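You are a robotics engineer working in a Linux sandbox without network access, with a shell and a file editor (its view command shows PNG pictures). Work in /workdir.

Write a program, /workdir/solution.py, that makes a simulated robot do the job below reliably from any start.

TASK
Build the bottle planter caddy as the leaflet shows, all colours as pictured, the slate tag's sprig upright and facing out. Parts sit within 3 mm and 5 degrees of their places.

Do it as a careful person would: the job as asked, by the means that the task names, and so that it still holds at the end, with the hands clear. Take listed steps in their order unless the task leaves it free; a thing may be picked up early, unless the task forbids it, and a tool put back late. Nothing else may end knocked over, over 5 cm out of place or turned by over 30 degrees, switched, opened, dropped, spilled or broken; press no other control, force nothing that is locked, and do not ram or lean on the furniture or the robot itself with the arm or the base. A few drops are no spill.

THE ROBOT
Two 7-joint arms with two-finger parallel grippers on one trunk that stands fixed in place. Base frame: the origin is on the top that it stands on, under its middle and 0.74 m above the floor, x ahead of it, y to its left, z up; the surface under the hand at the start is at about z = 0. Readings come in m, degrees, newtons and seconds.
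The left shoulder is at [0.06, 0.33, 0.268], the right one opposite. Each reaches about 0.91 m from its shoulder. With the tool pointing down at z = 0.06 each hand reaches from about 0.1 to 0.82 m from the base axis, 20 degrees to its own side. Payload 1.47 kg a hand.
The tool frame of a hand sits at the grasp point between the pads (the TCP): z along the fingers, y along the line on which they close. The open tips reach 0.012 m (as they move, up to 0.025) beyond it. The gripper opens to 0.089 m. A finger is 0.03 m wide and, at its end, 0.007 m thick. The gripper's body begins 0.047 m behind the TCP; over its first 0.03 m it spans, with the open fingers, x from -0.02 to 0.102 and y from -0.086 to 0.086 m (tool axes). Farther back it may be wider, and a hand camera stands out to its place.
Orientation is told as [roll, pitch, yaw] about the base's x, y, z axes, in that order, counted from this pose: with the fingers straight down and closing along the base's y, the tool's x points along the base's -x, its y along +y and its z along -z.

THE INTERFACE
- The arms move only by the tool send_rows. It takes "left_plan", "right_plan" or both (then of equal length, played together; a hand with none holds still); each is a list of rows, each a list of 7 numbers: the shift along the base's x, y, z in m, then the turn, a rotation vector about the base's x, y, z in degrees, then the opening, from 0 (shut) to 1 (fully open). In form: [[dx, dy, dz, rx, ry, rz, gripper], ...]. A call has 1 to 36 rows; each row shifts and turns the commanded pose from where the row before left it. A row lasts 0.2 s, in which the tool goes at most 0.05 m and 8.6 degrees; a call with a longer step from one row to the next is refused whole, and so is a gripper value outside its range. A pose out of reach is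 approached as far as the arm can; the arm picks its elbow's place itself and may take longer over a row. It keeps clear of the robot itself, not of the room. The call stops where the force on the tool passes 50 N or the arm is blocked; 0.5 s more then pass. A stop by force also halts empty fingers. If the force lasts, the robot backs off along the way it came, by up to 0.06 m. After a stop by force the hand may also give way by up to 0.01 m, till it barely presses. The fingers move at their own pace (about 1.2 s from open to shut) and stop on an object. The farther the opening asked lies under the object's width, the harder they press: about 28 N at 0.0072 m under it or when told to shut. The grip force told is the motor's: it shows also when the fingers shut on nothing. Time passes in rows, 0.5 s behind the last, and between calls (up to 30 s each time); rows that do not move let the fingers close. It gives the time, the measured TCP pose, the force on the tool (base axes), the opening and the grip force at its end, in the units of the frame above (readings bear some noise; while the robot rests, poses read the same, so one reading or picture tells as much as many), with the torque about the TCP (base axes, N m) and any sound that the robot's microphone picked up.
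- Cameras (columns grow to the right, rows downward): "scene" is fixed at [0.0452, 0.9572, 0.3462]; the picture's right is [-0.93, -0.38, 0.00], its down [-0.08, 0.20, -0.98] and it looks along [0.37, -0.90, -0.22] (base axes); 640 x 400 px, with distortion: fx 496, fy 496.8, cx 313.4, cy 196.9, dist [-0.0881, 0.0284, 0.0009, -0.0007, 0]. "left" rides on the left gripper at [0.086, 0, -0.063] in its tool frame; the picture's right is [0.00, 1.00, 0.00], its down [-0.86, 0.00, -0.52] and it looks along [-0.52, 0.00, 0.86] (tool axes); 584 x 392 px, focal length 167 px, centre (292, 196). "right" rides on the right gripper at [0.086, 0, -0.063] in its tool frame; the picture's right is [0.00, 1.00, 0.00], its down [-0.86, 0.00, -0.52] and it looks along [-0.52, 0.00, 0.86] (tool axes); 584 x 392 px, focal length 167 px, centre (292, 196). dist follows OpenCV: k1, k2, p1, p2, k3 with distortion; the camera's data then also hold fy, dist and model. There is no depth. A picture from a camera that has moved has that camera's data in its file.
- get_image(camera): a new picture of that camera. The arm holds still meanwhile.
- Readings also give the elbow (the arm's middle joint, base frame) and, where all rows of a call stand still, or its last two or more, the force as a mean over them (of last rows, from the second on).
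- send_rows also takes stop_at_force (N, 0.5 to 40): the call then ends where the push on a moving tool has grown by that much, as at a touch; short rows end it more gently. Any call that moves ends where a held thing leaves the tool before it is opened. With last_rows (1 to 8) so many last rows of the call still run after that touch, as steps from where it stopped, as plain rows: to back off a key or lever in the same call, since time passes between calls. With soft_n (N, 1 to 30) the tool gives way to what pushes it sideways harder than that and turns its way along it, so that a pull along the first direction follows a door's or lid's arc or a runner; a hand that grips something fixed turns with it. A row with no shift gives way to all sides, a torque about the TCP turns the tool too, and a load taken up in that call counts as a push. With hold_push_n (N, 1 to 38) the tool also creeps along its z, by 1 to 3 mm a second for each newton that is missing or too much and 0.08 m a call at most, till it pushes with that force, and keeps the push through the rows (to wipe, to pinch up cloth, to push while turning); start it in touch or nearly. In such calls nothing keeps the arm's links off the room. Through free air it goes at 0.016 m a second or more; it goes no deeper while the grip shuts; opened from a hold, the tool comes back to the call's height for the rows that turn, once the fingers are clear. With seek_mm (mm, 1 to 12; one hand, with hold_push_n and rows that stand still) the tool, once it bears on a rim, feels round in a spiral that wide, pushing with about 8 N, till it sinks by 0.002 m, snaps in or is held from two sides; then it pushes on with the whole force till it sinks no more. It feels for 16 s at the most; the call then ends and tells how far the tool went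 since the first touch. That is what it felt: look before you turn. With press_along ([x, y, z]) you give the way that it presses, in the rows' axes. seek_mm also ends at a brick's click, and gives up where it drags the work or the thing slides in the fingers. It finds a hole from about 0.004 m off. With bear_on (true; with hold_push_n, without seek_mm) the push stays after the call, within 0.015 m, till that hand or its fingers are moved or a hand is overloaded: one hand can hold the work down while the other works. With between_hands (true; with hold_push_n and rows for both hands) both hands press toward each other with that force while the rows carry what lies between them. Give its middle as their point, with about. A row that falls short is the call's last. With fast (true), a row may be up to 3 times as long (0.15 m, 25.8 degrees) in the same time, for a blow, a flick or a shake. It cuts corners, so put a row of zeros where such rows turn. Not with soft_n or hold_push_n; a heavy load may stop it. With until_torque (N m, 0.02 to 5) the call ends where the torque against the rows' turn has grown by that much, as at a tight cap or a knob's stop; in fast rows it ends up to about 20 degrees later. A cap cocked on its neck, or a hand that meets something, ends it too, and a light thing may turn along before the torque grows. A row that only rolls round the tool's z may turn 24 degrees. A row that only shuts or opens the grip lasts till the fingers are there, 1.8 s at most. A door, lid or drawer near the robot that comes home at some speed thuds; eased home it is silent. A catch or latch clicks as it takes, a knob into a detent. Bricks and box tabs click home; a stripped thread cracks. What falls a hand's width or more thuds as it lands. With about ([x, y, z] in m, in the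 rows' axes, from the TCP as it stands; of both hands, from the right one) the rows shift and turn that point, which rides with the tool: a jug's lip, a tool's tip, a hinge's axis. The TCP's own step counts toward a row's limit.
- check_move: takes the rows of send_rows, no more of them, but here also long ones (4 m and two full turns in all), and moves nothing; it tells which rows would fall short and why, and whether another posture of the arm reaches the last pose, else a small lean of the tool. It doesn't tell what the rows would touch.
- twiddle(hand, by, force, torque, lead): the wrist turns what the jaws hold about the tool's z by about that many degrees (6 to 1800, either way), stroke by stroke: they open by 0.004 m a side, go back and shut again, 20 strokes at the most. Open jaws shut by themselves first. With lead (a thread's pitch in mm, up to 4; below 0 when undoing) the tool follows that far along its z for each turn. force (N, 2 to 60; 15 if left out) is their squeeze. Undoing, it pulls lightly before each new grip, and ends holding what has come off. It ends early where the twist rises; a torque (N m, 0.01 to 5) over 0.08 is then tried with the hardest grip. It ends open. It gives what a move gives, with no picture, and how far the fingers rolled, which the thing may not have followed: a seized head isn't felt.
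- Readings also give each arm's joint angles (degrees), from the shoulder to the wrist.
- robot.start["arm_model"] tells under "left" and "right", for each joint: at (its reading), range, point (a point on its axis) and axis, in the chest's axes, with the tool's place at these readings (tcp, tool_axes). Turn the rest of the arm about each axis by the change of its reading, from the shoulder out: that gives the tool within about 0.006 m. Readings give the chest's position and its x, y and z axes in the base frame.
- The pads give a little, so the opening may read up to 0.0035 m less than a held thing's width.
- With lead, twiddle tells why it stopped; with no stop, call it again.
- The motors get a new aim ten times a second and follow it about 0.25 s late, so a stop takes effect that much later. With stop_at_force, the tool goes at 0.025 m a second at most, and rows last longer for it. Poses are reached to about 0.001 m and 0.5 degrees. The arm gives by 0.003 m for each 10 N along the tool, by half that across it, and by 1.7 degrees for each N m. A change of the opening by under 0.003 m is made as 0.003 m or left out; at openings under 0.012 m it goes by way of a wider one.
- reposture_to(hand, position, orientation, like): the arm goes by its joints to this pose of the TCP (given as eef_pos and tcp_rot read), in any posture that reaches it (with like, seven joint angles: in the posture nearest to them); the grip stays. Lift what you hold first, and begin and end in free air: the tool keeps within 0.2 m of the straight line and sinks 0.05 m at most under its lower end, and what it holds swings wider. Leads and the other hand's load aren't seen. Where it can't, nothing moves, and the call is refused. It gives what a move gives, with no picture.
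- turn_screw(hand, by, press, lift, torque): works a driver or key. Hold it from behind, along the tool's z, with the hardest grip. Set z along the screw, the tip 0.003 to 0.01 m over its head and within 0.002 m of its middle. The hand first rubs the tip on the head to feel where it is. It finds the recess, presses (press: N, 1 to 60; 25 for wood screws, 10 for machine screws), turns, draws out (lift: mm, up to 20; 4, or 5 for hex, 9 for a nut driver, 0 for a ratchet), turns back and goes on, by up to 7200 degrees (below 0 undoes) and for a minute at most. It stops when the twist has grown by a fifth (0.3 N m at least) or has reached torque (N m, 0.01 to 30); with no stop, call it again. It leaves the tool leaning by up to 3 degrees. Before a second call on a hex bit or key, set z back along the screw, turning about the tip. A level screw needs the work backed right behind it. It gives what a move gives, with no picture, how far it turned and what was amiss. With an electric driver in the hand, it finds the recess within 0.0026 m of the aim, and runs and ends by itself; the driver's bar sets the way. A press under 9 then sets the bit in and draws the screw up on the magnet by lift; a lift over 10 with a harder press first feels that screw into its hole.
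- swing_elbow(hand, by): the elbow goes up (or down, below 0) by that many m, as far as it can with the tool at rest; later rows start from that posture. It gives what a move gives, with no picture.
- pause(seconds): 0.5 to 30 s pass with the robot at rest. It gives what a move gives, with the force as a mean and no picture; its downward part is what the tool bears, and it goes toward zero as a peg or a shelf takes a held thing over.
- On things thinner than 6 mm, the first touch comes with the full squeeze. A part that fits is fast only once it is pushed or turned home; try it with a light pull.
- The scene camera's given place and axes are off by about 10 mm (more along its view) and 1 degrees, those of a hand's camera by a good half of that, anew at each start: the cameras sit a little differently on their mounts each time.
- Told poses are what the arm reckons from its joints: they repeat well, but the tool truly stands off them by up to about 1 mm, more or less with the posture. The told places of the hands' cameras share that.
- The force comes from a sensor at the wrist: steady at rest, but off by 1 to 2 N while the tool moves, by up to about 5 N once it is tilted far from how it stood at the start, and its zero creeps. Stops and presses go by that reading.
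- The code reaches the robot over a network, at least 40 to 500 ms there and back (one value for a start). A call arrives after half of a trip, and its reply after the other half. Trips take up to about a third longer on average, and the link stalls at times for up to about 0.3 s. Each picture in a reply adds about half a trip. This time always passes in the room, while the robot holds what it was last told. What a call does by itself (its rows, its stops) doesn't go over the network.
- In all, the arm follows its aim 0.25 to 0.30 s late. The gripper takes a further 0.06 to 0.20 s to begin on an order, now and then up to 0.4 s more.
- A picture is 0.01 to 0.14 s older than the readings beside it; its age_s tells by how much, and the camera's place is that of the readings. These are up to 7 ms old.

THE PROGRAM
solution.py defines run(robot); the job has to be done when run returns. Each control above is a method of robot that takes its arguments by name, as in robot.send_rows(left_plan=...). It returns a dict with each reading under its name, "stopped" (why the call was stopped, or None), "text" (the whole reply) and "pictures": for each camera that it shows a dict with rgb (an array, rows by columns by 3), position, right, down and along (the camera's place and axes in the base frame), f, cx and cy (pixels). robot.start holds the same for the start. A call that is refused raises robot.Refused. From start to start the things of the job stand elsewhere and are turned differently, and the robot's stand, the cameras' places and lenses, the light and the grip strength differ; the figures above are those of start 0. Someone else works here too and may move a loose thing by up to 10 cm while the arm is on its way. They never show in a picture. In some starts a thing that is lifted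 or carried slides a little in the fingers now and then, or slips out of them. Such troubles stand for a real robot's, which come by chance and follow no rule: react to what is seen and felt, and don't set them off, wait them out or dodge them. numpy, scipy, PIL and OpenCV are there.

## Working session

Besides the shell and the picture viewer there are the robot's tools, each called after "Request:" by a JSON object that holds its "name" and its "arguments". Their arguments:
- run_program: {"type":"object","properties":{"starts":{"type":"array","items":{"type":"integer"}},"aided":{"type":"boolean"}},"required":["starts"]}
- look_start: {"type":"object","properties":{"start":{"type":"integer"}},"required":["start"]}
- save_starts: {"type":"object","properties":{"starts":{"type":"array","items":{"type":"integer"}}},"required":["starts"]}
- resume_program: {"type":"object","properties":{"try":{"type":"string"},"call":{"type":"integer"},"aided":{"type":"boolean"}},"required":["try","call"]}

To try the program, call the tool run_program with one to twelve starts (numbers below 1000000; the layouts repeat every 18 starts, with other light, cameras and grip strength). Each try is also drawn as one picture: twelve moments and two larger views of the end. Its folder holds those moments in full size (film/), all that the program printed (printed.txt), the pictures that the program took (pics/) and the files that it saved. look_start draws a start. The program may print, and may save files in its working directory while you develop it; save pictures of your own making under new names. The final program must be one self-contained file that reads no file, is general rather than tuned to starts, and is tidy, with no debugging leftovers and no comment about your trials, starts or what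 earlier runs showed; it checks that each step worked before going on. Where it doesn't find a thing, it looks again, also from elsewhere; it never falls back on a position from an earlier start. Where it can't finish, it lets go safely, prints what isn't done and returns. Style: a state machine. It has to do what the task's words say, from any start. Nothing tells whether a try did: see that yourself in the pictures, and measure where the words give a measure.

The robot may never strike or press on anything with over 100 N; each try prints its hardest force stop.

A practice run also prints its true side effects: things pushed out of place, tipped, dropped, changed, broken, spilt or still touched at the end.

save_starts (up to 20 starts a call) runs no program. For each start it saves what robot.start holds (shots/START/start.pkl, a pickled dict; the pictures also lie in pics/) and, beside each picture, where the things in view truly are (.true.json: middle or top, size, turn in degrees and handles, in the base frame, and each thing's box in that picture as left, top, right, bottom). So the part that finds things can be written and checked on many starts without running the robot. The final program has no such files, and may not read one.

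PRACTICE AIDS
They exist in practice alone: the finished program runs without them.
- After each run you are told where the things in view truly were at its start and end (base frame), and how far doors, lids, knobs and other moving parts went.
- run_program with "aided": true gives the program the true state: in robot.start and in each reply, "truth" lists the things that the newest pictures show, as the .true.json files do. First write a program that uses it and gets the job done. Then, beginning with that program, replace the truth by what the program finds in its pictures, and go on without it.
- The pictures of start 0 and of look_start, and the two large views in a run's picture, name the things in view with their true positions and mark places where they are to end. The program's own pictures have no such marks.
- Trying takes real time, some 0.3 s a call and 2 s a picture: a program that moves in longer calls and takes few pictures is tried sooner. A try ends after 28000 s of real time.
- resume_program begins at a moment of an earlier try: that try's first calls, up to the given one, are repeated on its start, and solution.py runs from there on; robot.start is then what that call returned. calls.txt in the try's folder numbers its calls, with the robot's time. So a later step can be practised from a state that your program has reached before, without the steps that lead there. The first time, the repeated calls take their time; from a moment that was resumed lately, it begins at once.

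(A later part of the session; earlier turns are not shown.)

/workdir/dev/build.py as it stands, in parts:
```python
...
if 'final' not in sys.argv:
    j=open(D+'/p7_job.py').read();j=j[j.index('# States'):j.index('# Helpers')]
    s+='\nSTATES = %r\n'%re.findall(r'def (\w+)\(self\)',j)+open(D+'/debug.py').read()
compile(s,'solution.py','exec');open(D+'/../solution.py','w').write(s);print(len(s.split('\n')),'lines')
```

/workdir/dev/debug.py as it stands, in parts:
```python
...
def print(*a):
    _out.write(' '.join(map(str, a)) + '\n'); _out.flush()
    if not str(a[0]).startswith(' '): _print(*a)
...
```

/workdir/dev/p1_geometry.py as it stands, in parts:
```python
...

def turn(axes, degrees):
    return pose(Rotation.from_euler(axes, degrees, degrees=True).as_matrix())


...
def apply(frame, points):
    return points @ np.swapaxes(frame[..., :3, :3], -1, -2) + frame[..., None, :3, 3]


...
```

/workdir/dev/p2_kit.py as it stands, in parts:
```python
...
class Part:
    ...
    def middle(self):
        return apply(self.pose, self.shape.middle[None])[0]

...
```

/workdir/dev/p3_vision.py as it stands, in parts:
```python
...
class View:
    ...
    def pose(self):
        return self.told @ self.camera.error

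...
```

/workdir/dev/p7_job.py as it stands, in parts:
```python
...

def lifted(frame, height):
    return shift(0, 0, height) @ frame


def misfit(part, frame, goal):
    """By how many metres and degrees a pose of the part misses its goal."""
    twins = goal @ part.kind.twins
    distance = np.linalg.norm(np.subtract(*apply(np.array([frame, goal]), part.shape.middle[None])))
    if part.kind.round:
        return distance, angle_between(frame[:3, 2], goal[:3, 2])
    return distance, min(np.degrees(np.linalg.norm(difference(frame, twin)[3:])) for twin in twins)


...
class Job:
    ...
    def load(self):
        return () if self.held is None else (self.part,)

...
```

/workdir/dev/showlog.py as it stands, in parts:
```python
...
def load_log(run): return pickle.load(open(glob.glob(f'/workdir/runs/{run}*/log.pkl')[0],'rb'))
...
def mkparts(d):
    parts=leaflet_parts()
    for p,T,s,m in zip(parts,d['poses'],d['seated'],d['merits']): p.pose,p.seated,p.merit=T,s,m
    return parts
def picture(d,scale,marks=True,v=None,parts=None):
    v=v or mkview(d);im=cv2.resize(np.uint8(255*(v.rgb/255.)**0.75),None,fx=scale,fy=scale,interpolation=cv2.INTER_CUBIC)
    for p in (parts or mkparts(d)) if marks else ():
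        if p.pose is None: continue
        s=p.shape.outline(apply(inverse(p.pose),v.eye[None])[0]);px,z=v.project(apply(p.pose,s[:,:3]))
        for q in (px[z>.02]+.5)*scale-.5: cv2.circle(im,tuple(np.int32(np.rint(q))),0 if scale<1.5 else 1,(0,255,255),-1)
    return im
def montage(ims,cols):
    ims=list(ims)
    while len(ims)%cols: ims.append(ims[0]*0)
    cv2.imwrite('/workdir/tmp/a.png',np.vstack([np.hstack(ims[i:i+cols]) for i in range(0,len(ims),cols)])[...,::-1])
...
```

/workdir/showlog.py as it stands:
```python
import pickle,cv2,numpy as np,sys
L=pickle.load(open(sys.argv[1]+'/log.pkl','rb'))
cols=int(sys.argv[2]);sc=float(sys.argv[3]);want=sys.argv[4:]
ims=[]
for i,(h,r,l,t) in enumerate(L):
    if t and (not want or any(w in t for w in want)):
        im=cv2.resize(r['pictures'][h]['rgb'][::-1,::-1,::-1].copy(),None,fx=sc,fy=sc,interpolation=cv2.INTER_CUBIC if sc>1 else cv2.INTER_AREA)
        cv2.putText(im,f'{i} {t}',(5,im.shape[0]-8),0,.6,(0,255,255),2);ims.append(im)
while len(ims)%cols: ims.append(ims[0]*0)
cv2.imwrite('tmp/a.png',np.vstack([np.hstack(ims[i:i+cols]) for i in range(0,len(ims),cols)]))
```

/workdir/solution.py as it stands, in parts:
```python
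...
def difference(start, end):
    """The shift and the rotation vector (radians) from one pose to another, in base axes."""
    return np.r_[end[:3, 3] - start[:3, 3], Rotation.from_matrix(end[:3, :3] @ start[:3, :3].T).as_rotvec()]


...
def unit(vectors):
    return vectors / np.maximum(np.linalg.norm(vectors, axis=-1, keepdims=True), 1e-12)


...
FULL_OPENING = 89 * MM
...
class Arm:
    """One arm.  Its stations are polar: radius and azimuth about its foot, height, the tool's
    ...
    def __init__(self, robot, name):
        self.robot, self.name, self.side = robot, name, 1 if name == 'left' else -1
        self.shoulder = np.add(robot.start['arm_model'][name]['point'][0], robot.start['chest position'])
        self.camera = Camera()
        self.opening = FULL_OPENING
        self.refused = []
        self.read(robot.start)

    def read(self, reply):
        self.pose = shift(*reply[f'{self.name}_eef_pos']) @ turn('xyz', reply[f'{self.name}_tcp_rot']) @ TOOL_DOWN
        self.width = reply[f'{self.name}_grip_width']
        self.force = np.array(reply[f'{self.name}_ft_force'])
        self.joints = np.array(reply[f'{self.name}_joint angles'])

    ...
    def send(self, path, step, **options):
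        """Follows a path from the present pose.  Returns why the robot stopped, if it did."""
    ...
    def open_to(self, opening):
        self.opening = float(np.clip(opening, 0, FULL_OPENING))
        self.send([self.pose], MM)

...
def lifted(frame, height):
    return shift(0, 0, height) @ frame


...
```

View /workdir/tmp/a.png

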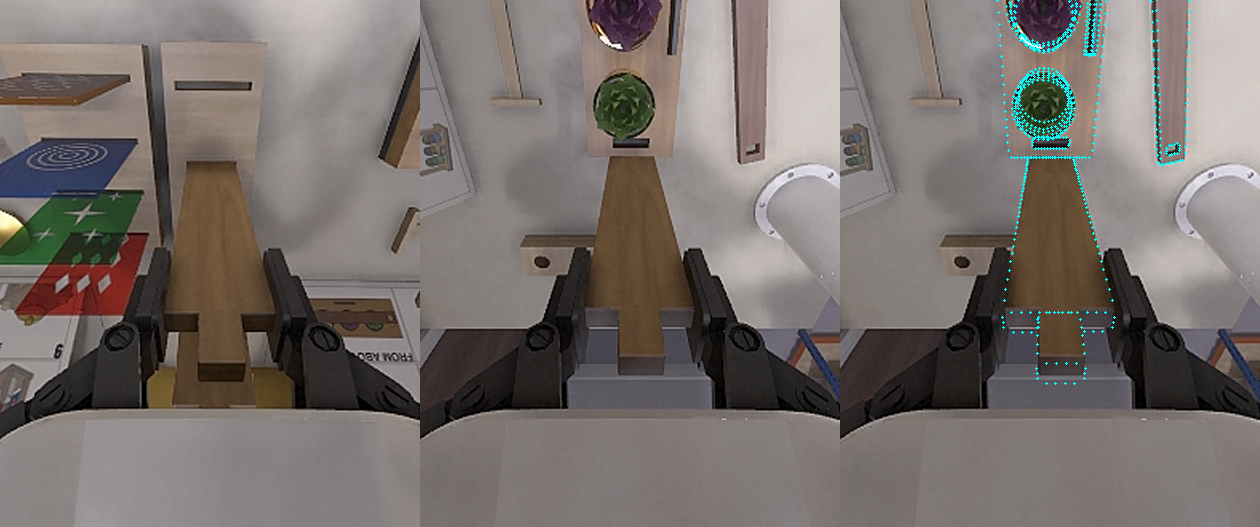

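```bash
cd /workdir/dev; cat > final.py <<'EOF'
"""final.py RUNPREFIX: last true error (mm) and tilt of each seated part, from the aided logs"""
from showlog import *
import os
np.set_printoptions(precision=1,suppress=True,linewidth=200)
def tname(p):
    w=p.name.split();return {'base':'caddy base','cup':w[0]+' bottle cup','neck':w[0]+' bottle neck','succulent':p.name,'tag':'engraved slate tag','board':'end board','handle':'handle bar'}[w[-1]]
def true_of(d,p,near):
    c=[x for x in d['truth'] or [] if x['name']==tname(p)]
    return min(c,key=lambda x:np.linalg.norm(x['centre']-near)) if c else None
if __name__=='__main__':
  for f in sorted(glob.glob(f'/workdir/runs/{sys.argv[1]}*/log.pkl')):
    L=pickle.load(open(f,'rb'));out=[]
    for k in range(1,14):
        for d in L['views'][::-1]:
            P=mkparts(d);p=P[k]
            if not p.seated and not(d['state']=='release' and d['part']==k): continue
            m=apply(P[0].pose@p.seat,p.shape.middle[None])[0];x=true_of(d,p,m)
            if x and np.linalg.norm(x['centre']-m)<.1:
                out.append('%s%.1f/%d'%(p.kind.name[0],1e3*np.linalg.norm((x['centre']-m)[:2]),x['tilt']));break
    print(f.split('/')[-2],' '.join(out))
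EOF
python3 final.py 012; cd ../runs; awk '/\[plan\] green succ/,/\[plan\] purple/' 012_start11/log.txt | cut -c1-150 | sed 's/j\[.*\]//' | tail -24
```

```text
012_start0 c0.9/0 c1.5/0 c1.0/0 n0.9/1 n0.8/2 n0.9/1 s0.9/2 s1.4/2 s0.9/1 t0.1/0 e0.8/0 e0.8/0 h0.3/0
012_start11 c1.1/0 c1.2/0 c1.2/0 n1.1/0 n1.1/0 n1.2/0 s2.5/8 s2.6/8 s1.9/6 t1.1/0 e1.0/0 e1.2/0 h1.0/0
012_start13 c0.6/0 c1.0/0 c1.4/0 n1.5/2 n0.3/0 n1.9/1 s0.5/1 s0.9/1 s1.2/2
012_start14 c1.1/0 c1.1/0 c0.4/1 n1.1/0 n1.2/1 n1.5/1 s1.4/5 s0.3/1
012_start2 c0.6/0 c0.4/0 c0.5/0 n0.6/0 n0.4/1 n0.8/1 s0.6/1 s0.4/0 s0.4/1 t0.2/0 e3.4/2 h6.2/7
012_start4 c0.8/0 c0.6/0 c0.6/0 n0.8/0 n1.4/0 n1.7/1 s0.7/1 s1.4/3 s1.7/1 t0.4/0 e0.5/0 e0.7/0 h0.3/0
012_start5 c1.0/0 c0.4/0 c0.3/0 n0.9/1 n0.7/2 n0.7/1 s0.9/1 s0.7/1 s2.5/9 t0.7/0 e0.4/0 e0.5/0 h0.3/0
    #277 t463 l n9 d[-125.7  230.6    0.1] r[ 1.5  0.5 10. ] g38 -> p[318.1 178.6 206.8] w50.7 F[ 0.6 -0.3 -0.1]  
    #278 t464 l n1 d[  0.1   0.1 -19.5] r[-0.2  0.1  0.2] g38 -> p[318.4 178.5 187.8] w50.7 F[ 0.1 -0.5 -0.3]  
    #279 view 81
  held green succulent 0.53 [ 0.5  0.1 -0.3  0.   0.3 -0. ]
  base 0.93 [ 0.   0.4 -0.1  0.  -0.   0.1]
 [seat] green succulent t464 real910
    #280 t466 l n1 d[-0.3  0.8 -2. ] r[ 0.5  0.  -0.2] g38 -> p[318.3 179.5 185.4] w50.7 F[-0.1 -0.4 -0.1]  
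    #281 t467 l n2 d[-0.2 -0.2 -5.5] r[-0.1  0.1  0.3] g38 F4 -> p[317.9 179.4 179.4] w50.7 F[ 0.1 -0.4  0. ]  
    #282 view 82
  held green succulent 0.51 [-0.2  0.1 -0.1  0.   0.1 -0. ]
  base 0.89 [ 0.  -0.2  0.   0.   0.   0. ]
    #283 t469 l n1 d[ 0.4 -0.5 -3.6] r[-0.   0.1 -0.2] g38 -> p[318.2 178.7 176.2] w50.7 F[ 0.2 -0.1 -0.1]  
    #284 t475 l n27 d[  0.1   0.2 -39.9] r[-0.   0.1 -0.2] g38 F4 -> p[318.2 178.  142.4] w50.7 F[-0.2 -0.2  0.9]  stopp
    #285 t477 l n5 d[ 0.1  0.9 -6.1] r[0.  0.  0.3] g38 F10 -> p[318.7 178.5 142.5] w50.7 F[-0.1 -0.9  0.4]  stopped in 
    #286 view 83
  held green succulent 0.46 [ 0.3  0.1  0.3  0.   0.2 -0. ]
  seated? [2.1 0.4] 2.2
 [release] green succulent t477 real928
    #287 t479 l n1 d[0. 0. 0.] r[ 0.  0. -0.] g59 -> p[318.5 178.5 142.5] w59.5 F[ 0.2 -0.5 -0.1]  
    #288 t481 l n5 d[ 0.   0.  48.9] r[ 0.  0. -0.] g59 -> p[317.7 179.1 191.4] w59.5 F[-0.1 -0.2 -0.2]  
    #289 view 84
  check green succulent [0.9 1.2] 0.52 0.48
 [choose] green succulent t481 real933
 [plan] purple succulent t481 real933
```

```bash
cd /workdir/dev; python3 - <<'EOF'
from showlog import *
from final import true_of
L=load_log('012_start11')
for i in range(79,86):
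    d=L['views'][i];P=mkparts(d);x=true_of(d,P[7],np.zeros(3));print(i,d['state'],d['tool'][:3,3].round(4),x and (x['centre'],x['tilt'],x['foot_top_z']),P[7].middle().round(4))
ims=[picture(L['views'][i],3,m)[y:y+430,666:1086] for i,m,y in ((80,False,450),(82,False,400),(82,True,400),(83,False,450),(84,False,350),(84,True,350))]
montage(ims,3)
EOF
```

```text
79 approach [ 0.4 -0.1  0.1] ([0.445, -0.052, 0.031], 0, [0.0, 0.062]) [ 0.4 -0.1  0. ]
80 grip [ 0.4 -0.1  0.1] ([0.445, -0.052, 0.031], 0, [0.0, 0.062]) [ 0.4 -0.1  0. ]
81 carry [0.3 0.2 0.2] ([0.318, 0.179, 0.156], 2, [0.124, 0.188]) [0.3 0.2 0.2]
82 seat [0.3 0.2 0.2] ([0.318, 0.181, 0.148], 2, [0.116, 0.18]) [0.3 0.2 0.2]
83 seat [0.3 0.2 0.1] ([0.318, 0.18, 0.111], 2, [0.079, 0.143]) [0.3 0.2 0.1]
84 release [0.3 0.2 0.2] ([0.318, 0.179, 0.111], 2, [0.079, 0.143]) [0.3 0.2 0.1]
85 approach [ 0.3 -0.1  0.1] ([0.318, 0.179, 0.111], 2, [0.079, 0.143]) [0.3 0.2 0.1]
```

View /workdir/tmp/a.png

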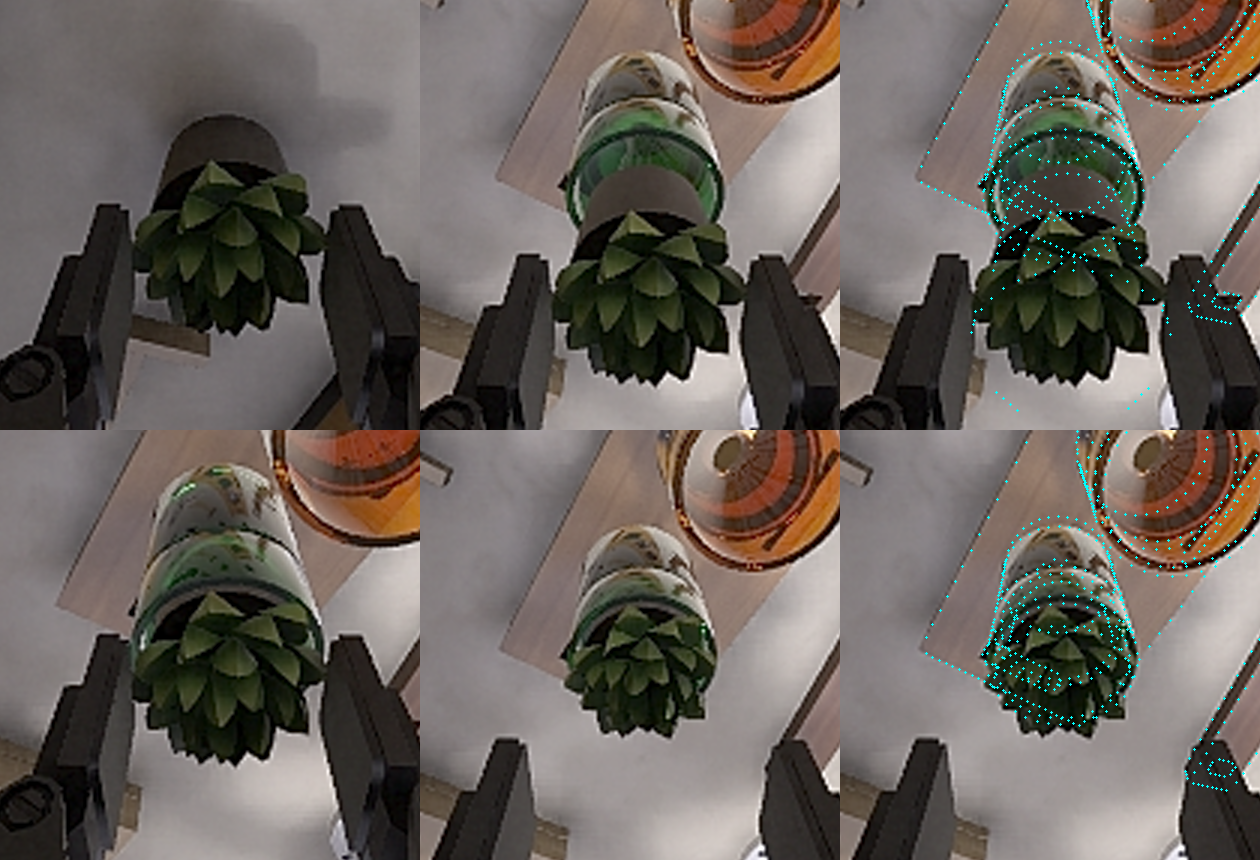

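```bash
cd /workdir/dev; cat > timeline.py <<'EOF'
from showlog import *
from final import true_of
for run in sys.argv[1].split(','):
  L=load_log(run)
  for k in map(int,sys.argv[2].split(',')):
    last=None;out=[]
    for i,d in enumerate(L['views']):
        P=mkparts(d)
        if P[k].pose is None: continue
        x=true_of(d,P[k],P[k].middle())
        if x and x['tilt']!=last: last=x['tilt'];out.append('v%d %s:%s=%d'%(i,d['state'],d['part'],last))
    print(run,k,' | '.join(out))
EOF
python3 timeline.py 012_start11,012_start5,012_start14,012_start4 7,8,9 | cut -c1-420
```

```text
012_start11 7 v31 lay_base:0=0 | v81 carry:7=2 | v121 seat:11=3 | v136 seat:11=4 | v148 seat:11=5 | v156 seat:11=6 | v164 seat:11=7 | v171 seat:11=8
012_start11 8 v31 lay_base:0=0 | v87 carry:8=1 | v90 release:8=4 | v119 seat:11=5 | v131 seat:11=6 | v141 seat:11=7 | v160 seat:11=8
012_start11 9 v31 lay_base:0=0 | v97 carry:9=1 | v129 seat:11=2 | v150 seat:11=3 | v164 seat:11=4 | v177 seat:11=5 | v195 seat:11=6
012_start5 7 v31 lay_base:0=0 | v81 carry:7=1 | v84 release:7=0 | v136 seat:13=1
012_start5 8 v31 lay_base:0=0 | v90 release:8=1
012_start5 9 v31 lay_base:0=0 | v93 carry:9=1 | v96 release:9=8 | v128 seat:12=9
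012_start14 7 v31 lay_base:0=0 | v85 carry:7=1 | v88 release:7=3 | v115 seat:9=4 | v154 seat:9=5
012_start14 8 v31 lay_base:0=0 | v91 carry:8=1
012_start14 9 v31 lay_base:0=0 | v98 seat:9=1 | v105 seat:9=2 | v108 seat:9=1 | v109 seat:9=2 | v112 seat:9=1 | v113 seat:9=2 | v114 seat:9=1 | v115 seat:9=2 | v118 seat:9=1 | v119 seat:9=2 | v120 seat:9=1 | v123 seat:9=2 | v124 carry:9=1 | v126 seat:9=2 | v131 seat:9=1 | v132 seat:9=2 | v133 seat:9=1 | v134 seat:9=2 | v140 seat:9=3 | v142 seat:9=2 | v144 seat:9=1 | v146 seat:9=2 | v151 carry:9=1 | v152 seat:9=2 | v1
012_start4 7 v31 lay_base:0=0 | v73 carry:7=1
012_start4 8 v31 lay_base:0=0 | v79 carry:8=1 | v82 release:8=2 | v105 seat:12=3
012_start4 9 v31 lay_base:0=0 | v85 carry:9=1 | v88 release:9=0 | v105 seat:12=1
```

```bash
cd /workdir/runs; awk '/\[plan\] yellow succ/,/\[plan\] slate/' 012_start5/log.txt | cut -c1-150 | sed 's/j\[.*\]//' | tail -32; sed -n '318,322p' 012_start5/calls.txt; cd ../dev;  python3 - <<'EOF'
from showlog import *
from final import true_of
L=load_log('012_start5')
np.set_printoptions(precision=1,suppress=True)
for i in range(91,98):
    d=L['views'][i];P=mkparts(d)
    print(i,d['state'],d['tool'][:3,3]*1e3,*[(x and (x['centre'],x['tilt']),P[k].middle()*1e3) for k in (9,6,3) for x in [true_of(d,P[k],np.zeros(3))]])
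EOF
```

```text
    #329 t489 l n1 d[ 0.3 -0.8 -0.1] r[-0.  -0.4 -0.2] g66 -> p[435.2 -86.   61.7] w65.7 F[-0.3 -0.1 -0.2]  
    #330 t490 l n1 d[0. 0. 0.] r[0. 0. 0.] g38 -> p[435.2 -86.1  61.9] w50.8 F[-0.5  0.   0.6]  
    #331 view 92
  held yellow succulent 0.52 [-0.1 -0.  -0.3  0.   0.1 -0. ]
    #332 t494 l n10 d[ 0.   0.  98.6] r[ 0.  0. -0.] g38 -> p[435.1 -85.9 161. ] w50.8 F[-0.7  0.3 -0.3]  
 [carry] yellow succulent t494 real937
    #333 check every row is in reac
    #334 t495 l n2 d[ 0.  -0.  45.6] r[0. 0. 0.] g38 -> p[435.  -86.2 206.9] w50.8 F[-0.3  0.1 -0.7]  
    #335 t498 l n6 d[-115.5  133.2   -0.3] r[ 0.6  0.2 -4.2] g38 -> p[319.6  47.3 206.1] w50.8 F[ 0.   0.  -0.3]  
    #336 t499 l n1 d[ -0.1  -0.3 -19.5] r[ 0.5  0.1 -0.1] g38 -> p[319.6  46.  186.3] w50.8 F[-0.6  0.3 -0.1]  
    #337 view 93
  held yellow succulent 0.55 [ 0.8  0.3 -1.2 -0.1  0.7  0. ]
  base 0.75 [-0.   0.3 -0.   0.   0.  -0.1]
 [seat] yellow succulent t499 real945
    #338 t500 l n1 d[-0.1  1.4 -2. ] r[ 0.7 -0.   0.4] g38 -> p[319.8  47.3 184.6] w50.8 F[-0.7  0.2  0. ]  
    #339 t502 l n2 d[-0.3  0.1 -6.2] r[ 0.1  0.1 -0.2] g38 F4 -> p[319.5  47.6 178. ] w50.8 F[-0.5  0.5 -0.3]  
    #340 view 94
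  held yellow succulent 0.58 [ 0.3 -0.2 -0.6  0.1  0.  -0. ]
  base 0.76 [-0.   0.1 -0.   0.  -0.  -0. ]
    #341 t503 l n1 d[-0.3  0.1 -4.3] r[ 0.   0.2 -0.1] g38 -> p[319.1  47.2 173.6] w50.8 F[-0.4  0.2 -0.2]  
    #342 t508 l n27 d[  0.1   0.5 -39.4] r[-0.3 -0.1 -0.1] g38 F4 -> p[319.1  47.3 142.1] w50.8 F[ 0.  -0.2  0.8]  stopp
    #343 t510 l n6 d[ 0.1  0.4 -7.9] r[-0.   0.  -0.1] g38 F10 -> p[319.4  46.9 141.9] w50.8 F[ 0.1 -0.5  1.9]  stopped 
    #344 view 95
  held yellow succulent 0.41 [ 0.9  0.3  0.2 -0.1  0.4  0. ]
  seated? [3.7 0.4] 3.7
 [release] yellow succulent t510 real960
    #345 t512 l n1 d[0. 0. 0.] r[ 0. -0.  0.] g59 -> p[318.8  47.7 141.8] w59.7 F[-0.5  0.3  0. ]  
    #346 t514 l n5 d[ 0.   0.  49.6] r[-0.  0. -0.] g59 -> p[318.7  47.7 191.6] w59.7 F[-0.5  0.4 -0.1]  
    #347 view 96
  check yellow succulent [1.2 1. ] 0.51 0.54
 [choose] yellow succulent t514 real964
 [plan] slate tag t514 real964
318 474.6 s send_rows
319 474.8 s get_image
320 476.5 s check_move
321 478.7 s send_rows
322 480.2 s send_rows
91 approach [435.1 -85.4 112.6] (([0.435, -0.086, 0.031], 0), array([435. , -86.5,  31.1])) (([0.32, 0.046, 0.071], 1), array([319.5,  47.4,  71.4])) (([0.32, 0.047, 0.049], 0), array([319.4,  47.4,  48.9]))
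92 grip [435.2 -86.1  61.9] (([0.435, -0.086, 0.031], 0), array([435.1, -86.4,  31.4])) (([0.32, 0.046, 0.071], 1), array([319.5,  47.4,  71.4])) (([0.32, 0.047, 0.049], 0), array([319.4,  47.4,  48.9]))
93 carry [319.6  46.  186.3] (([0.319, 0.046, 0.156], 1), array([319.5,  46.4, 156. ])) (([0.32, 0.046, 0.071], 1), array([319.5,  47.4,  71.4])) (([0.32, 0.047, 0.049], 0), array([319.4,  47.4,  48.9]))
94 seat [319.5  47.6 178. ] (([0.32, 0.048, 0.147], 1), array([319.5,  45.9, 157.3])) (([0.32, 0.046, 0.071], 1), array([319.4,  47.7,  71.3])) (([0.32, 0.047, 0.049], 0), array([319.3,  47.6,  48.8]))
95 seat [319.4  46.9 141.9] (([0.319, 0.047, 0.111], 1), array([319.6,  47. , 113.5])) (([0.32, 0.047, 0.071], 2), array([319.3,  47.7,  71.3])) (([0.319, 0.047, 0.049], 1), array([319.3,  47.7,  48.8]))
96 release [318.7  47.7 191.6] (([0.318, 0.049, 0.111], 8), array([319.4,  47.7, 109.8])) (([0.32, 0.047, 0.071], 1), array([319.3,  47.7,  71.3])) (([0.319, 0.047, 0.049], 0), array([319.3,  47.7,  48.8]))
97 approach [ 283.2 -200.9  117.2] (([0.318, 0.049, 0.111], 8), array([319.4,  47.7, 109.8])) (([0.32, 0.047, 0.071], 1), array([319.3,  47.7,  71.3])) (([0.319, 0.047, 0.049], 0), array([319.3,  47.7,  48.8]))
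```

```bash
cd /workdir/dev; cp ../solution.py ../tmp/sol012.py; cat > exp.py <<'EOF'
import glob,sys,os
D=os.path.dirname(os.path.abspath(__file__))
s=''.join(open(f).read() for f in sorted(glob.glob(D+'/p[1-5]_*.py')))+open(sys.argv[1]).read()
s=s.replace("robot.start['arm_model'][name]['point'][0], robot.start['chest position']","(0.06, 0.33 * self.side, 0.268), 0")
open(D+'/../solution.py','w').write(s)
EOF
cat > x1.py <<'EOF'
np.set_printoptions(precision=1,suppress=True,linewidth=200)
def run(robot):
    arm=Arm(robot,'left');out=open('log.txt','w');rng=np.random.default_rng(1)
    def log(*a): out.write(' '.join(map(str,a))+'\n');out.flush()
    def truth():
        T=robot.get_image(camera='left')['truth'];return {x['name']:x for x in T}
    def st(tag): log('   ',tag,arm.pose[:3,3]*1e3,np.degrees(difference(home,arm.pose)[3:]),arm.force-F0)
    def raw(rows,**k):
        r=robot.send_rows(left_plan=[[*x,0,0,0,arm.opening/FULL_OPENING] for x in rows],**k);arm.read(r);return r
    arm.opening=.038;home=arm.pose.copy();at=lambda x,y,z:pose(home[:3,:3],(x,y,z))
    pick=np.array([.4352,-.0861])
    for i in range(30):
        proc='ABCDE'[i%5]
        if i%5==0: a=rng.uniform(0,6.28);off=np.array([np.cos(a),np.sin(a)])*1.8e-3
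        x,y=np.array([.3195,.047])+off
        arm.send([at(*pick,.2)],.03);arm.send([at(x,y,.2)],.04);arm.send([at(x,y,.15)],.01);F0=arm.force.copy()
        arm.send([at(x,y,.135)],1e-3,stop_at_force=3);st('touch')
        if proc=='B':
            r=raw([(0,0,0)]*12,hold_push_n=4,soft_n=1);st('soft')
        if proc in 'CD':
            for j in range(5):
                if j: arm.send([lifted(arm.pose,-.006)],1e-3,stop_at_force=3)
                raw([(0,0,-.0012),(0,0,0),(0,0,0)]);f=arm.force-F0;st('push')
                if np.hypot(*f[:2])<.12*f[2] : break
                d=unit(f[:2])*.7e-3
                raw([(0,0,.003),(*d,0)])
            raw([(0,0,.0008)]);st('ease')
        if proc=='E':
            raw([(0,0,.001)]);st('lift')
        t0=truth()
        if proc=='D': arm.open_to(.052)
        arm.open_to(.06);st('open');here=arm.pose.copy()
        t1=truth()
        S,N,C='yellow succulent','blue bottle neck','blue bottle cup'
        log(i,proc,off*1e3,'held',*[t0[k]['tilt'] for k in (S,N,C) if k in t0],'free',*[t1[k]['tilt'] for k in (S,N,C) if k in t1])
        arm.send([at(.3195,.047,.141)],.002);arm.open_to(.038);arm.send([at(.3195,.047,.2)],.01);arm.send([at(.4352,-.0861,.2)],.04);arm.send([at(.4352,-.0861,.068)],.03)
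        arm.send([at(.4352,-.0861,.055)],1.5e-3,stop_at_force=3);arm.open_to(.062)
        pick=np.array(truth()[S]['centre'][:2]);arm.send([at(*pick,.062)],.002);arm.open_to(.038)
EOF
python3 exp.py x1.py; ls -d ../runs/012_start5
```

```text
../runs/012_start5
```

Request:
{"name": "resume_program", "arguments": {"try": "012_start5", "call": 330, "aided": true}}

```text
start 5: the program crashed; ended at 548 s after 41 calls; force stops 0; side effects: cd plant yellow is still touched; picture: runs/013_start5/film.png
truly, at the start (base frame, m): caddy base middle [0.317, 0.118, 0.017], turned -94.0 degrees; green bottle cup middle [0.179, 0.28, 0.035], turned 157.0 degrees; green bottle neck middle [0.41, 0.492, 0.04], turned -62.0 degrees; green succulent middle [0.197, 0.037, 0.031], turned 97.0 degrees; amber bottle cup middle [0.198, 0.186, 0.035], turned 105.0 degrees; amber bottle neck middle [0.233, 0.446, 0.04], turned 115.0 degrees; purple succulent middle [0.24, -0.096, 0.031], turned -154.0 degrees; blue bottle cup middle [0.317, 0.528, 0.035], turned 0.0 degrees; blue bottle neck middle [0.527, 0.406, 0.04], turned -90.0 degrees; yellow succulent middle [0.435, -0.086, 0.031], turned 136.0 degrees; end board middle [0.365, -0.2, 0.115], turned 0.0 degrees; end board middle [0.435, -0.2, 0.115], turned 0.0 degrees; handle bar middle [0.457, 0.156, 0.019], turned -104.0 degrees; engraved slate tag middle [0.295, -0.2, 0.037], turned -90.0 degrees; end board rack middle [0.365, -0.2, 0.015], turned -90.0 degrees; red lantern pane middle [0.442, -0.308, 0.071], turned -90.0 degrees
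truly, at the end (base frame, m): caddy base middle [0.317, 0.118, 0.017], turned -94.0 degrees; green bottle cup middle [0.331, 0.187, 0.049], turned 153.0 degrees; green bottle neck middle [0.331, 0.187, 0.071], turned -116.0 degrees; green succulent middle [0.331, 0.187, 0.111], turned 133.0 degrees; amber bottle cup middle [0.325, 0.117, 0.049], turned 81.0 degrees; amber bottle neck middle [0.325, 0.116, 0.071], turned 40.0 degrees; purple succulent middle [0.325, 0.116, 0.111], turned -128.0 degrees; blue bottle cup middle [0.319, 0.047, 0.049], turned -85.0 degrees; blue bottle neck middle [0.32, 0.047, 0.071], turned -153.0 degrees; yellow succulent middle [0.319, 0.047, 0.113], turned 137.0 degrees; end board middle [0.365, -0.2, 0.115], turned 0.0 degrees; end board middle [0.435, -0.2, 0.115], turned 0.0 degrees; handle bar middle [0.457, 0.156, 0.019], turned -104.0 degrees; engraved slate tag middle [0.295, -0.2, 0.037], turned -90.0 degrees; handle rest middle [0.464, 0.085, 0.006], turned -91.0 degrees; end board rack middle [0.365, -0.2, 0.015], turned -90.0 degrees
truly, parts that move: door lever turns from 0 (shut) to 40 (open) degrees: -0 at the start, -0 to -0 on the way, -0 at the end
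Traceback (most recent call last):
  File "solution.py", line 976, in run
    if j: arm.send([lifted(arm.pose,-.006)],1e-3,stop_at_force=3)
                    ^^^^^^
NameError: name 'lifted' is not defined
```

```bash
cd /workdir/dev; cat ../runs/013_start5/log.txt; python3 - <<'EOF'
s=open('p7_job.py').read()
a=s.index("def lifted(");b=s.index("def misfit(")
f=s[a:b];open('p7_job.py','w').write(s[:a]+s[b:])
s=open('p1_geometry.py').read();open('p1_geometry.py','w').write(s.replace("def turn(",f+"def turn("))
EOF
python3 exp.py x1.py
```

```text
    touch [318.   45.9 142.4] [-0.2 -0.  -0. ] [0.4 0.3 1.2]
    open [318.   45.9 142.4] [-0.2 -0.  -0. ] [-0.1 -0.3  0.5]
0 A [-1.8 -0.1] held 0 2 1 free 3 1 0
    touch [319.   46.2 141.8] [ 0.1 -0.   0.2] [ 0.7 -0.8  0.6]
    soft [319.2  46.4 141.5] [-0.  -0.1  0.2] [ 1.  -1.   2.9]
    open [318.9  46.7 139.9] [-0.  -0.1  0.2] [-0.1 -0.4  0.1]
1 B [-1.8 -0.1] held 0 1 0 free 1 1 0
    touch [318.6  46.6 141.5] [ 0.2  0.  -0.4] [0.6 0.  0.7]
    push [318.5  47.2 141.7] [-0.1  0.3 -0.4] [ 1.4 -0.3  3. ]
```

Request:
{"name": "resume_program", "arguments": {"try": "012_start5", "call": 330, "aided": true}}

```text
start 5: the program ran to its end; ended at 1376 s after 693 calls; force stops 0; side effects: cd plant yellow is still touched; picture: runs/014_start5/film.png
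truly, at the start (base frame, m): caddy base middle [0.317, 0.118, 0.017], turned -94.0 degrees; green bottle cup middle [0.179, 0.28, 0.035], turned 157.0 degrees; green bottle neck middle [0.41, 0.492, 0.04], turned -62.0 degrees; green succulent middle [0.197, 0.037, 0.031], turned 97.0 degrees; amber bottle cup middle [0.198, 0.186, 0.035], turned 105.0 degrees; amber bottle neck middle [0.233, 0.446, 0.04], turned 115.0 degrees; purple succulent middle [0.24, -0.096, 0.031], turned -154.0 degrees; blue bottle cup middle [0.317, 0.528, 0.035], turned 0.0 degrees; blue bottle neck middle [0.527, 0.406, 0.04], turned -90.0 degrees; yellow succulent middle [0.435, -0.086, 0.031], turned 136.0 degrees; end board middle [0.365, -0.2, 0.115], turned 0.0 degrees; end board middle [0.435, -0.2, 0.115], turned 0.0 degrees; handle bar middle [0.457, 0.156, 0.019], turned -104.0 degrees; engraved slate tag middle [0.295, -0.2, 0.037], turned -90.0 degrees; end board rack middle [0.365, -0.2, 0.015], turned -90.0 degrees; red lantern pane middle [0.442, -0.308, 0.071], turned -90.0 degrees
truly, at the end (base frame, m): caddy base middle [0.317, 0.118, 0.017], turned -94.0 degrees; green bottle cup middle [0.331, 0.187, 0.049], turned 153.0 degrees; green bottle neck middle [0.331, 0.187, 0.071], turned -117.0 degrees; green succulent middle [0.331, 0.187, 0.111], turned 132.0 degrees; amber bottle cup middle [0.325, 0.117, 0.049], turned 81.0 degrees; amber bottle neck middle [0.325, 0.116, 0.071], turned 38.0 degrees; purple succulent middle [0.325, 0.115, 0.111], turned -130.0 degrees; blue bottle cup middle [0.319, 0.047, 0.049], turned -85.0 degrees; blue bottle neck middle [0.319, 0.047, 0.071], turned -153.0 degrees; yellow succulent middle [0.434, -0.086, 0.031],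 turned 145.0 degrees; end board middle [0.365, -0.2, 0.115], turned 0.0 degrees; end board middle [0.435, -0.2, 0.115], turned 0.0 degrees; handle bar middle [0.457, 0.155, 0.019], turned -104.0 degrees; engraved slate tag middle [0.295, -0.2, 0.037], turned -90.0 degrees; end board rack middle [0.365, -0.2, 0.015], turned -90.0 degrees; handle rest middle [0.464, 0.085, 0.006], turned -91.0 degrees
```

```bash
cd /workdir/runs; grep -v '^ ' 014_start5/log.txt; awk 'NR>=22 && NR<=75' 014_start5/log.txt | cut -c1-80
```

```text
0 A [-1.8 -0.1] held 0 2 1 free 4 1 0
1 B [-1.8 -0.1] held 0 1 0 free 0 1 0
2 C [-1.8 -0.1] held 0 1 0 free 1 1 0
3 D [-1.8 -0.1] held 0 1 0 free 1 1 0
4 E [-1.8 -0.1] held 0 1 0 free 1 1 0
5 A [ 1.7 -0.6] held 0 2 2 free 6 0 0
6 B [ 1.7 -0.6] held 0 0 0 free 2 0 0
7 C [ 1.7 -0.6] held 0 0 0 free 2 0 0
8 D [ 1.7 -0.6] held 0 0 0 free 0 0 0
9 E [ 1.7 -0.6] held 1 1 1 free 7 0 0
10 A [1.1 1.4] held 0 0 0 free 4 0 0
11 B [1.1 1.4] held 0 0 0 free 0 0 0
12 C [1.1 1.4] held 1 0 0 free 0 0 0
13 D [1.1 1.4] held 1 0 0 free 2 0 0
14 E [1.1 1.4] held 0 0 0 free 1 0 0
15 A [ 1.7 -0.6] held 0 1 1 free 2 0 0
16 B [ 1.7 -0.6] held 0 0 0 free 0 0 0
17 C [ 1.7 -0.6] held 0 0 0 free 0 0 0
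18 D [ 1.7 -0.6] held 0 0 0 free 1 0 0
19 E [ 1.7 -0.6] held 0 1 1 free 5 0 0
20 A [-0.7  1.7] held 0 1 1 free 3 0 0
21 B [-0.7  1.7] held 0 0 0 free 1 0 0
22 C [-0.7  1.7] held 0 0 0 free 2 0 0
23 D [-0.7  1.7] held 0 0 0 free 1 0 0
24 E [-0.7  1.7] held 0 1 1 free 2 0 0
25 A [-1.6  0.8] held 0 0 0 free 3 0 0
26 B [-1.6  0.8] held 0 0 0 free 0 0 0
27 C [-1.6  0.8] held 0 0 0 free 1 0 0
28 D [-1.6  0.8] held 1 0 0 free 2 0 0
29 E [-1.6  0.8] held 0 0 0 free 2 0 0
    push [318.   47.5 141.6] [-0.2 -0.1  0.3] [ 1.  -1.1  2.6]
    ease [318.5  46.9 144.1] [ 0.  -0.   0.3] [ 0.  -0.1  0.2]
    open [318.6  46.9 144.1] [ 0.  -0.   0.3] [ 0.4 -0.1  0.3]
3 D [-1.8 -0.1] held 0 1 0 free 1 1 0
    touch [318.4  46.5 142.2] [0.  0.4 0.1] [0.6 0.7 1.1]
    lift [318.3  46.3 143.1] [-0.   0.4  0.1] [0.2 0.2 0.2]
    open [318.4  46.3 143.1] [-0.   0.4 -0.4] [-0.1  0.3  0.2]
4 E [-1.8 -0.1] held 0 1 0 free 1 1 0
    touch [321.4  45.6 143.5] [ 0.  -0.1 -0.3] [-1.1  0.1  1.2]
    open [321.5  45.7 143.4] [ 0.  -0.1 -0.3] [-0.7 -0.1  0.6]
5 A [ 1.7 -0.6] held 0 2 2 free 6 0 0
    touch [320.4  46.4 141.6] [-0.1 -0.   0.2] [-0.4  0.   1. ]
    soft [319.1  46.9 140.9] [-0.3 -0.1  0.2] [-0.6 -1.   2.8]
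    open [319.5  46.8 139.2] [0.1 0.2 0.2] [ 0.3  0.  -0.2]
6 B [ 1.7 -0.6] held 0 0 0 free 2 0 0
    touch [321.1  45.6 142.1] [0.2 0.2 0.1] [-0.5  0.3  0.9]
    push [321.6  45.6 142.1] [0.1 0.2 0.1] [-1.2  0.6  3. ]
    push [320.7  45.8 141.8] [0.1 0.2 0.1] [-1.   0.5  2.4]
    push [320.3  46.2 141.4] [0.1 0.2 0.1] [-1.   0.7  2.6]
    push [319.7  46.5 141.4] [-0.   0.1  0.1] [ 1.2 -0.9  2.7]
    push [320.   46.1 141.4] [0.1 0.2 0.1] [-0.3  1.1  2.5]
    ease [320.4  47.1 144.3] [0.1 0.2 0.1] [ 0.3  0.3 -0.3]
    open [320.5  47.1 144.3] [0.1 0.2 0.1] [ 0.3  0.3 -0.3]
7 C [ 1.7 -0.6] held 0 0 0 free 2 0 0
    touch [320.9  46.4 142.4] [0.1 0.  0. ] [-0.6  0.   0.9]
    push [321.4  46.6 142.4] [ 0.   0.1 -0. ] [-1.4 -0.4  2.9]
    push [320.6  46.  141.9] [0.1 0.  0. ] [-0.9  0.9  3.4]
    push [320.3  46.6 142. ] [0. 0. 0.] [-0.7 -0.9  3.1]
    push [320.   46.2 142.1] [ 0.1 -0.   0. ] [0.3 0.5 3.4]
    push [320.4  46.5 141.8] [0. 0. 0.] [-0.7 -0.7  3.1]
    ease [319.8  46.4 144.6] [ 0.1 -0.   0. ] [-0.1  0.2  0.3]
    open [319.8  46.3 144.5] [0.1 0.  0. ] [0.  0.1 0.2]
8 D [ 1.7 -0.6] held 0 0 0 free 0 0 0
    touch [321.5  46.7 143.2] [ 0.   0.1 -0. ] [-0.4  0.7  0.4]
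    lift [321.4  46.7 144.2] [-0.   0.1 -0. ] [-0.1  0.5  0.4]
    open [322.2  45.9 144.1] [ 0.3 -0.3  0. ] [0.1 0.  0.2]
9 E [ 1.7 -0.6] held 1 1 1 free 7 0 0
    touch [320.4  47.5 141.7] [-0.1 -0.  -0. ] [-1.  -0.6  0.6]
    open [321.1  48.2 141.8] [-0.1 -0.  -0.5] [-0.5 -0.2  0.1]
10 A [1.1 1.4] held 0 0 0 free 4 0 0
    touch [320.3  47.5 141.3] [-0.1 -0.2  0. ] [-0.1 -0.6  0.8]
    soft [320.1  47.2 141. ] [-0.2 -0.2  0. ] [ 0.  -0.1  5.1]
    open [320.1  47.2 141. ] [-0.  -0.1  0. ] [0.4 0.  0.6]
11 B [1.1 1.4] held 0 0 0 free 0 0 0
    touch [320.   47.7 142.1] [ 0.2 -0.2 -0.2] [-0.9 -0.1  0.6]
    push [320.5  47.7 142.1] [ 0.1 -0.2 -0.2] [-1.6 -0.1  2.9]
    push [319.9  47.6 141.9] [ 0.2 -0.3 -0.2] [0.1 1.1 3.2]
    push [320.2  48.4 142.2] [ 0.2  0.  -0.2] [-0.2 -1.5  3.1]
    push [320.   47.8 142. ] [ 0.4 -0.  -0.2] [0. 0. 3.]
    ease [320.   47.8 142. ] [ 0.4 -0.  -0.2] [0.  0.2 3.4]
    open [319.5  48.2 141.6] [ 0.4 -0.  -0.2] [-0.1  0.2  0.3]
12 C [1.1 1.4] held 1 0 0 free 0 0 0
    touch [320.1  47.9 142.4] [0.1 0.  0.4] [-0.8  0.2  0.8]
    push [320.1  47.9 142.3] [0.  0.  0.4] [-0.9  0.5  2.7]
```

```bash
cd /workdir/runs; awk '/\[plan\] slate/,0' 012_start13/log.txt | cut -c1-230 | grep -v 'n1 d' | head -30; echo; awk '/\[plan\] purple succ/,/\[plan\] slate/' 012_start4/log.txt | cut -c1-260 | grep -v 'n1 d\|view\|held\|base' | awk '{k=$0; sub(/^ *#[0-9]+/,"",k); if(!(k in s)) print; s[k]=1}' | head -36
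```

```text
 [plan] slate tag t611 real1027
    #345 t615 l n5 d[ -0.    0.  187.5] r[0. 0. 0.] g89 -> p[301.1 138.2 380.2] w88.8 F[-0.1  0.  -0.3] j[ 33 -32   3 121   2  90 -46] 
    #346 t620 l n24 d[-190.7  477.4   -0.2] r[ -0.2   1.  162.5] g89 -> p[110.2 615.1 379.8] w88.8 F[ 0.3 -0.2 -0.2] j[-32 -43 -28 122 -18  96  23] 
    #347 check right hand would fal(row 15: the arm would meet the other arm; short by 0.057 m and 2.0 degrees; no clear posture reaches the last pose from here; it does with the tool turned by [-16.0, 22.0, -12.0] degrees about t
    #348 check every row is in reac
  option right 11.1 open 0.067 [[350.0, 44.0, 68.0, 320.0, -3.0, -4.0], [573.0, 70.0, 69.0, 287.0, -5.0, -1.0]]
 [approach] slate tag t620 real1038
    #349 t631 r n36 d[223.5 497.2   0. ] r[ -7.1   1.6 250. ] g89 -> p[ 334.3 -118.9  380.2] w88.8 F[-0.2 -0.1 -0.1] j[  81  -33  -28  118  -19   89 -113] 
    #350 t632 r n2 d[-23.5  32.1   0. ] r[-0.6 -0.3 13.9] g89 -> p[311.1 -87.  380.4] w88.8 F[-0.2  0.4  0.1] j[  85  -32  -27  118  -18   88 -122] 
    #351 t636 r n7 d[  -0.1    0.4 -267. ] r[-0.2  0.   0.1] g89 -> p[309.8 -85.8 112.9] w88.8 F[-0.1  0.6  0.1] j[  86  -18  -41  153  -25   40 -118] 
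    #352 view 93
  seen slate tag 0.49 0.37 [-0.3 -0.9 -1. ]
 [grip] slate tag t636 real1050
    #353 t638 r n3 d[  0.8  -1.7 -10. ] r[ 0.5  0.  -0.6] g67 -> p[310.9 -87.4 103.2] w66.8 F[-0.3  0.4  0. ] j[  86  -17  -42  154  -25   37 -119] 
    #354 t641 r n10 d[ -0.3  -0.1 -36. ] r[-0.2 -0.  -0.1] g67 F5 -> p[310.9 -88.2  67.4] w66.8 F[-0.2  0.2  0. ] j[  88   -9  -45  156  -21   28 -122] 
    #360 view 94
  held slate tag 0.95 [-0.5 -0.   0.2  0.1 -0.1 -0.1]
    #361 t651 r n9 d[ 0.  0. 87.] r[0. 0. 0.] g48 -> p[310.3 -87.9 154.1] w60.0 F[ 0.   0.3 -1. ] j[  84  -25  -38  150  -25   49 -118] 
 [carry] slate tag t651 real1064
    #362 check right hand would fal(row 5: the arm would meet the other arm; short by 0.059 m and 0.0 degrees; another posture of the arm reaches the last pose)
    #363 check right hand would fal(row 5: the arm would meet the other arm; short by 0.059 m and 0.0 degrees; another posture of the arm reaches the last pose)
    #364 check right hand would fal(row 5: the arm would meet the other arm; short by 0.059 m and 0.0 degrees; another posture of the arm reaches the last pose)
    #365 check right hand would fal(row 5: the arm would meet the other arm; short by 0.059 m and 0.0 degrees; another posture of the arm reaches the last pose)
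    #366 check right hand would fal(row 5: the arm would meet the other arm; short by 0.059 m and 0.0 degrees; another posture of the arm reaches the last pose)
    #367 check right hand would fal(row 5: the arm would meet the other arm; short by 0.059 m and 0.0 degrees; another posture of the arm reaches the last pose)
    #368 check right hand would fal(row 5: the arm would meet the other arm; short by 0.059 m and 0.0 degrees; another posture of the arm reaches the last pose)
    #369 check right hand would fal(row 5: the arm would meet the other arm; short by 0.059 m and 0.0 degrees; another posture of the arm reaches the last pose)
slate tag: no way to set it down as it is held
 [recover] slate tag t651 real1075
    #370 t658 r n4 d[ 0.  0. 35.] r[ 0. -0.  0.] g48 -> p[310.7 -87.8 189.4] w60.0 F[-0.1  1.  -0.6] j[  84  -29  -35  146  -24   56 -118] 

 [plan] purple succulent t405 real873
    #273 check every row is in reac
  option left 2.9 open 0.066 [[190.0, 0.0, 61.0, 170.0, 2.0, 10.0], [221.0, 56.0, 140.0, 121.0, 9.0, 5.0]]
 [approach] purple succulent t405 real875
    #274 t408 l n7 d[  10.5 -143.2    0. ] r[ 6.2 10.8 43. ] g89 -> p[250.  330.8 190.5] w88.4 F[0.2 0.1 0.1] j[  97  100 -129  153   46  118  -75] 
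    #275 t410 l n2 d[ -0.2  -0.5 -75.9] r[-0.1 -0.1 -0.2] g89 -> p[250.1 330.2 134.3] w88.4 F[0.2 0.1 0.4] j[  95  117 -120  158   58  128  -79] 
    !! ["left hand out of reach, approached as far as the arm can: row 2 (row 2: the arm would meet the robot's body; short by 0.02 m and 0.0 degrees)"]
purple succulent: the left hand did not arrive (out of reach)
 [recover] purple succulent t410 real879
    #276 t411 l n2 d[ 0.  0. 10.] r[-0.  0. -0.] g89 -> p[249.8 330.7 144.5] w88.4 F[ 0.1  0.2 -0.1] j[  95  114 -122  158   56  127  -79] 
 [choose] purple succulent t411 real880
 [plan] purple succulent t411 real880
    #277 check left hand would fall(row 4: the arm would meet the robot's body; short by 0.026 m and 0.0 degrees; another posture of the arm reaches the last pose)
    #278 check left hand would fall(row 5: the arm would meet the robot's body; short by 0.0 m and 15.0 degrees; another posture of the arm reaches the last pose)
    #279 check left hand would fall(row 2: the arm would meet the robot's body; short by 0.0 m and 29.0 degrees; another posture of the arm reaches the last pose)
purple succulent: no way to fetch it and set it down
 [recover] purple succulent t411 real926
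    #289 t427 l n2 d[ 0.  0. 10.] r[ 0. -0.  0.] g89 -> p[249.9 330.8 155.4] w88.4 F[0.2 0.2 0. ] j[  95  111 -124  157   54  125  -79] 
 [choose] purple succulent t427 real927
 [plan] purple succulent t427 real927
    #290 check left hand would fall(row 3: the arm would meet the robot's body; short by 0.0 m and 27.0 degrees; another posture of the arm reaches the last pose)
    #292 check left hand would fall(row 4: the arm would meet the robot's body; short by 0.0 m and 26.0 degrees; another posture of the arm reaches the last pose)
    #293 check left hand would fall(row 3: the arm would meet the robot's body; short by 0.001 m and 22.0 degrees; another posture of the arm reaches the last pose)
    #295 check left hand would fall(row 6: the arm would meet the robot's body; short by 0.037 m and 0.0 degrees; another posture of the arm reaches the last pose)
    #296 check left hand would fall(row 5: the arm would meet the robot's body; short by 0.02 m and 0.0 degrees; another posture of the arm reaches the last pose)
    #297 check left hand would fall(row 5: the arm would meet the robot's body; short by 0.0 m and 18.0 degrees; another posture of the arm reaches the last pose)
    #298 check left hand would fall(row 5: the arm would meet the robot's body; short by 0.0 m and 28.0 degrees; another posture of the arm reaches the last pose)
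    #299 check left hand would fall(row 2: the arm would meet the robot's body; short by 0.036 m and 0.0 degrees; another posture of the arm reaches the last pose)
 [recover] purple succulent t427 real958
    #302 t442 l n2 d[ 0.  0. 10.] r[0. 0. 0.] g89 -> p[249.7 330.5 164.5] w88.4 F[0.4 0.2 0.1] j[  95  108 -126  156   51  123  -78] 
 [choose] purple succulent t442 real959
 [plan] purple succulent t442 real959
    #303 check left hand would fall(row 2: the arm would meet the robot's body; short by 0.0 m and 3.0 degrees; another posture of the arm reaches the last pose)
    #310 check left hand would fall(row 5: the arm would meet the robot's body; short by 0.0 m and 26.0 degrees; another posture of the arm reaches the last pose)
    #313 check left hand would fall(row 6: the arm would meet the robot's body; short by 0.048 m and 0.0 degrees; another posture of the arm reaches the last pose)
 [recover] purple succulent t442 real992
```

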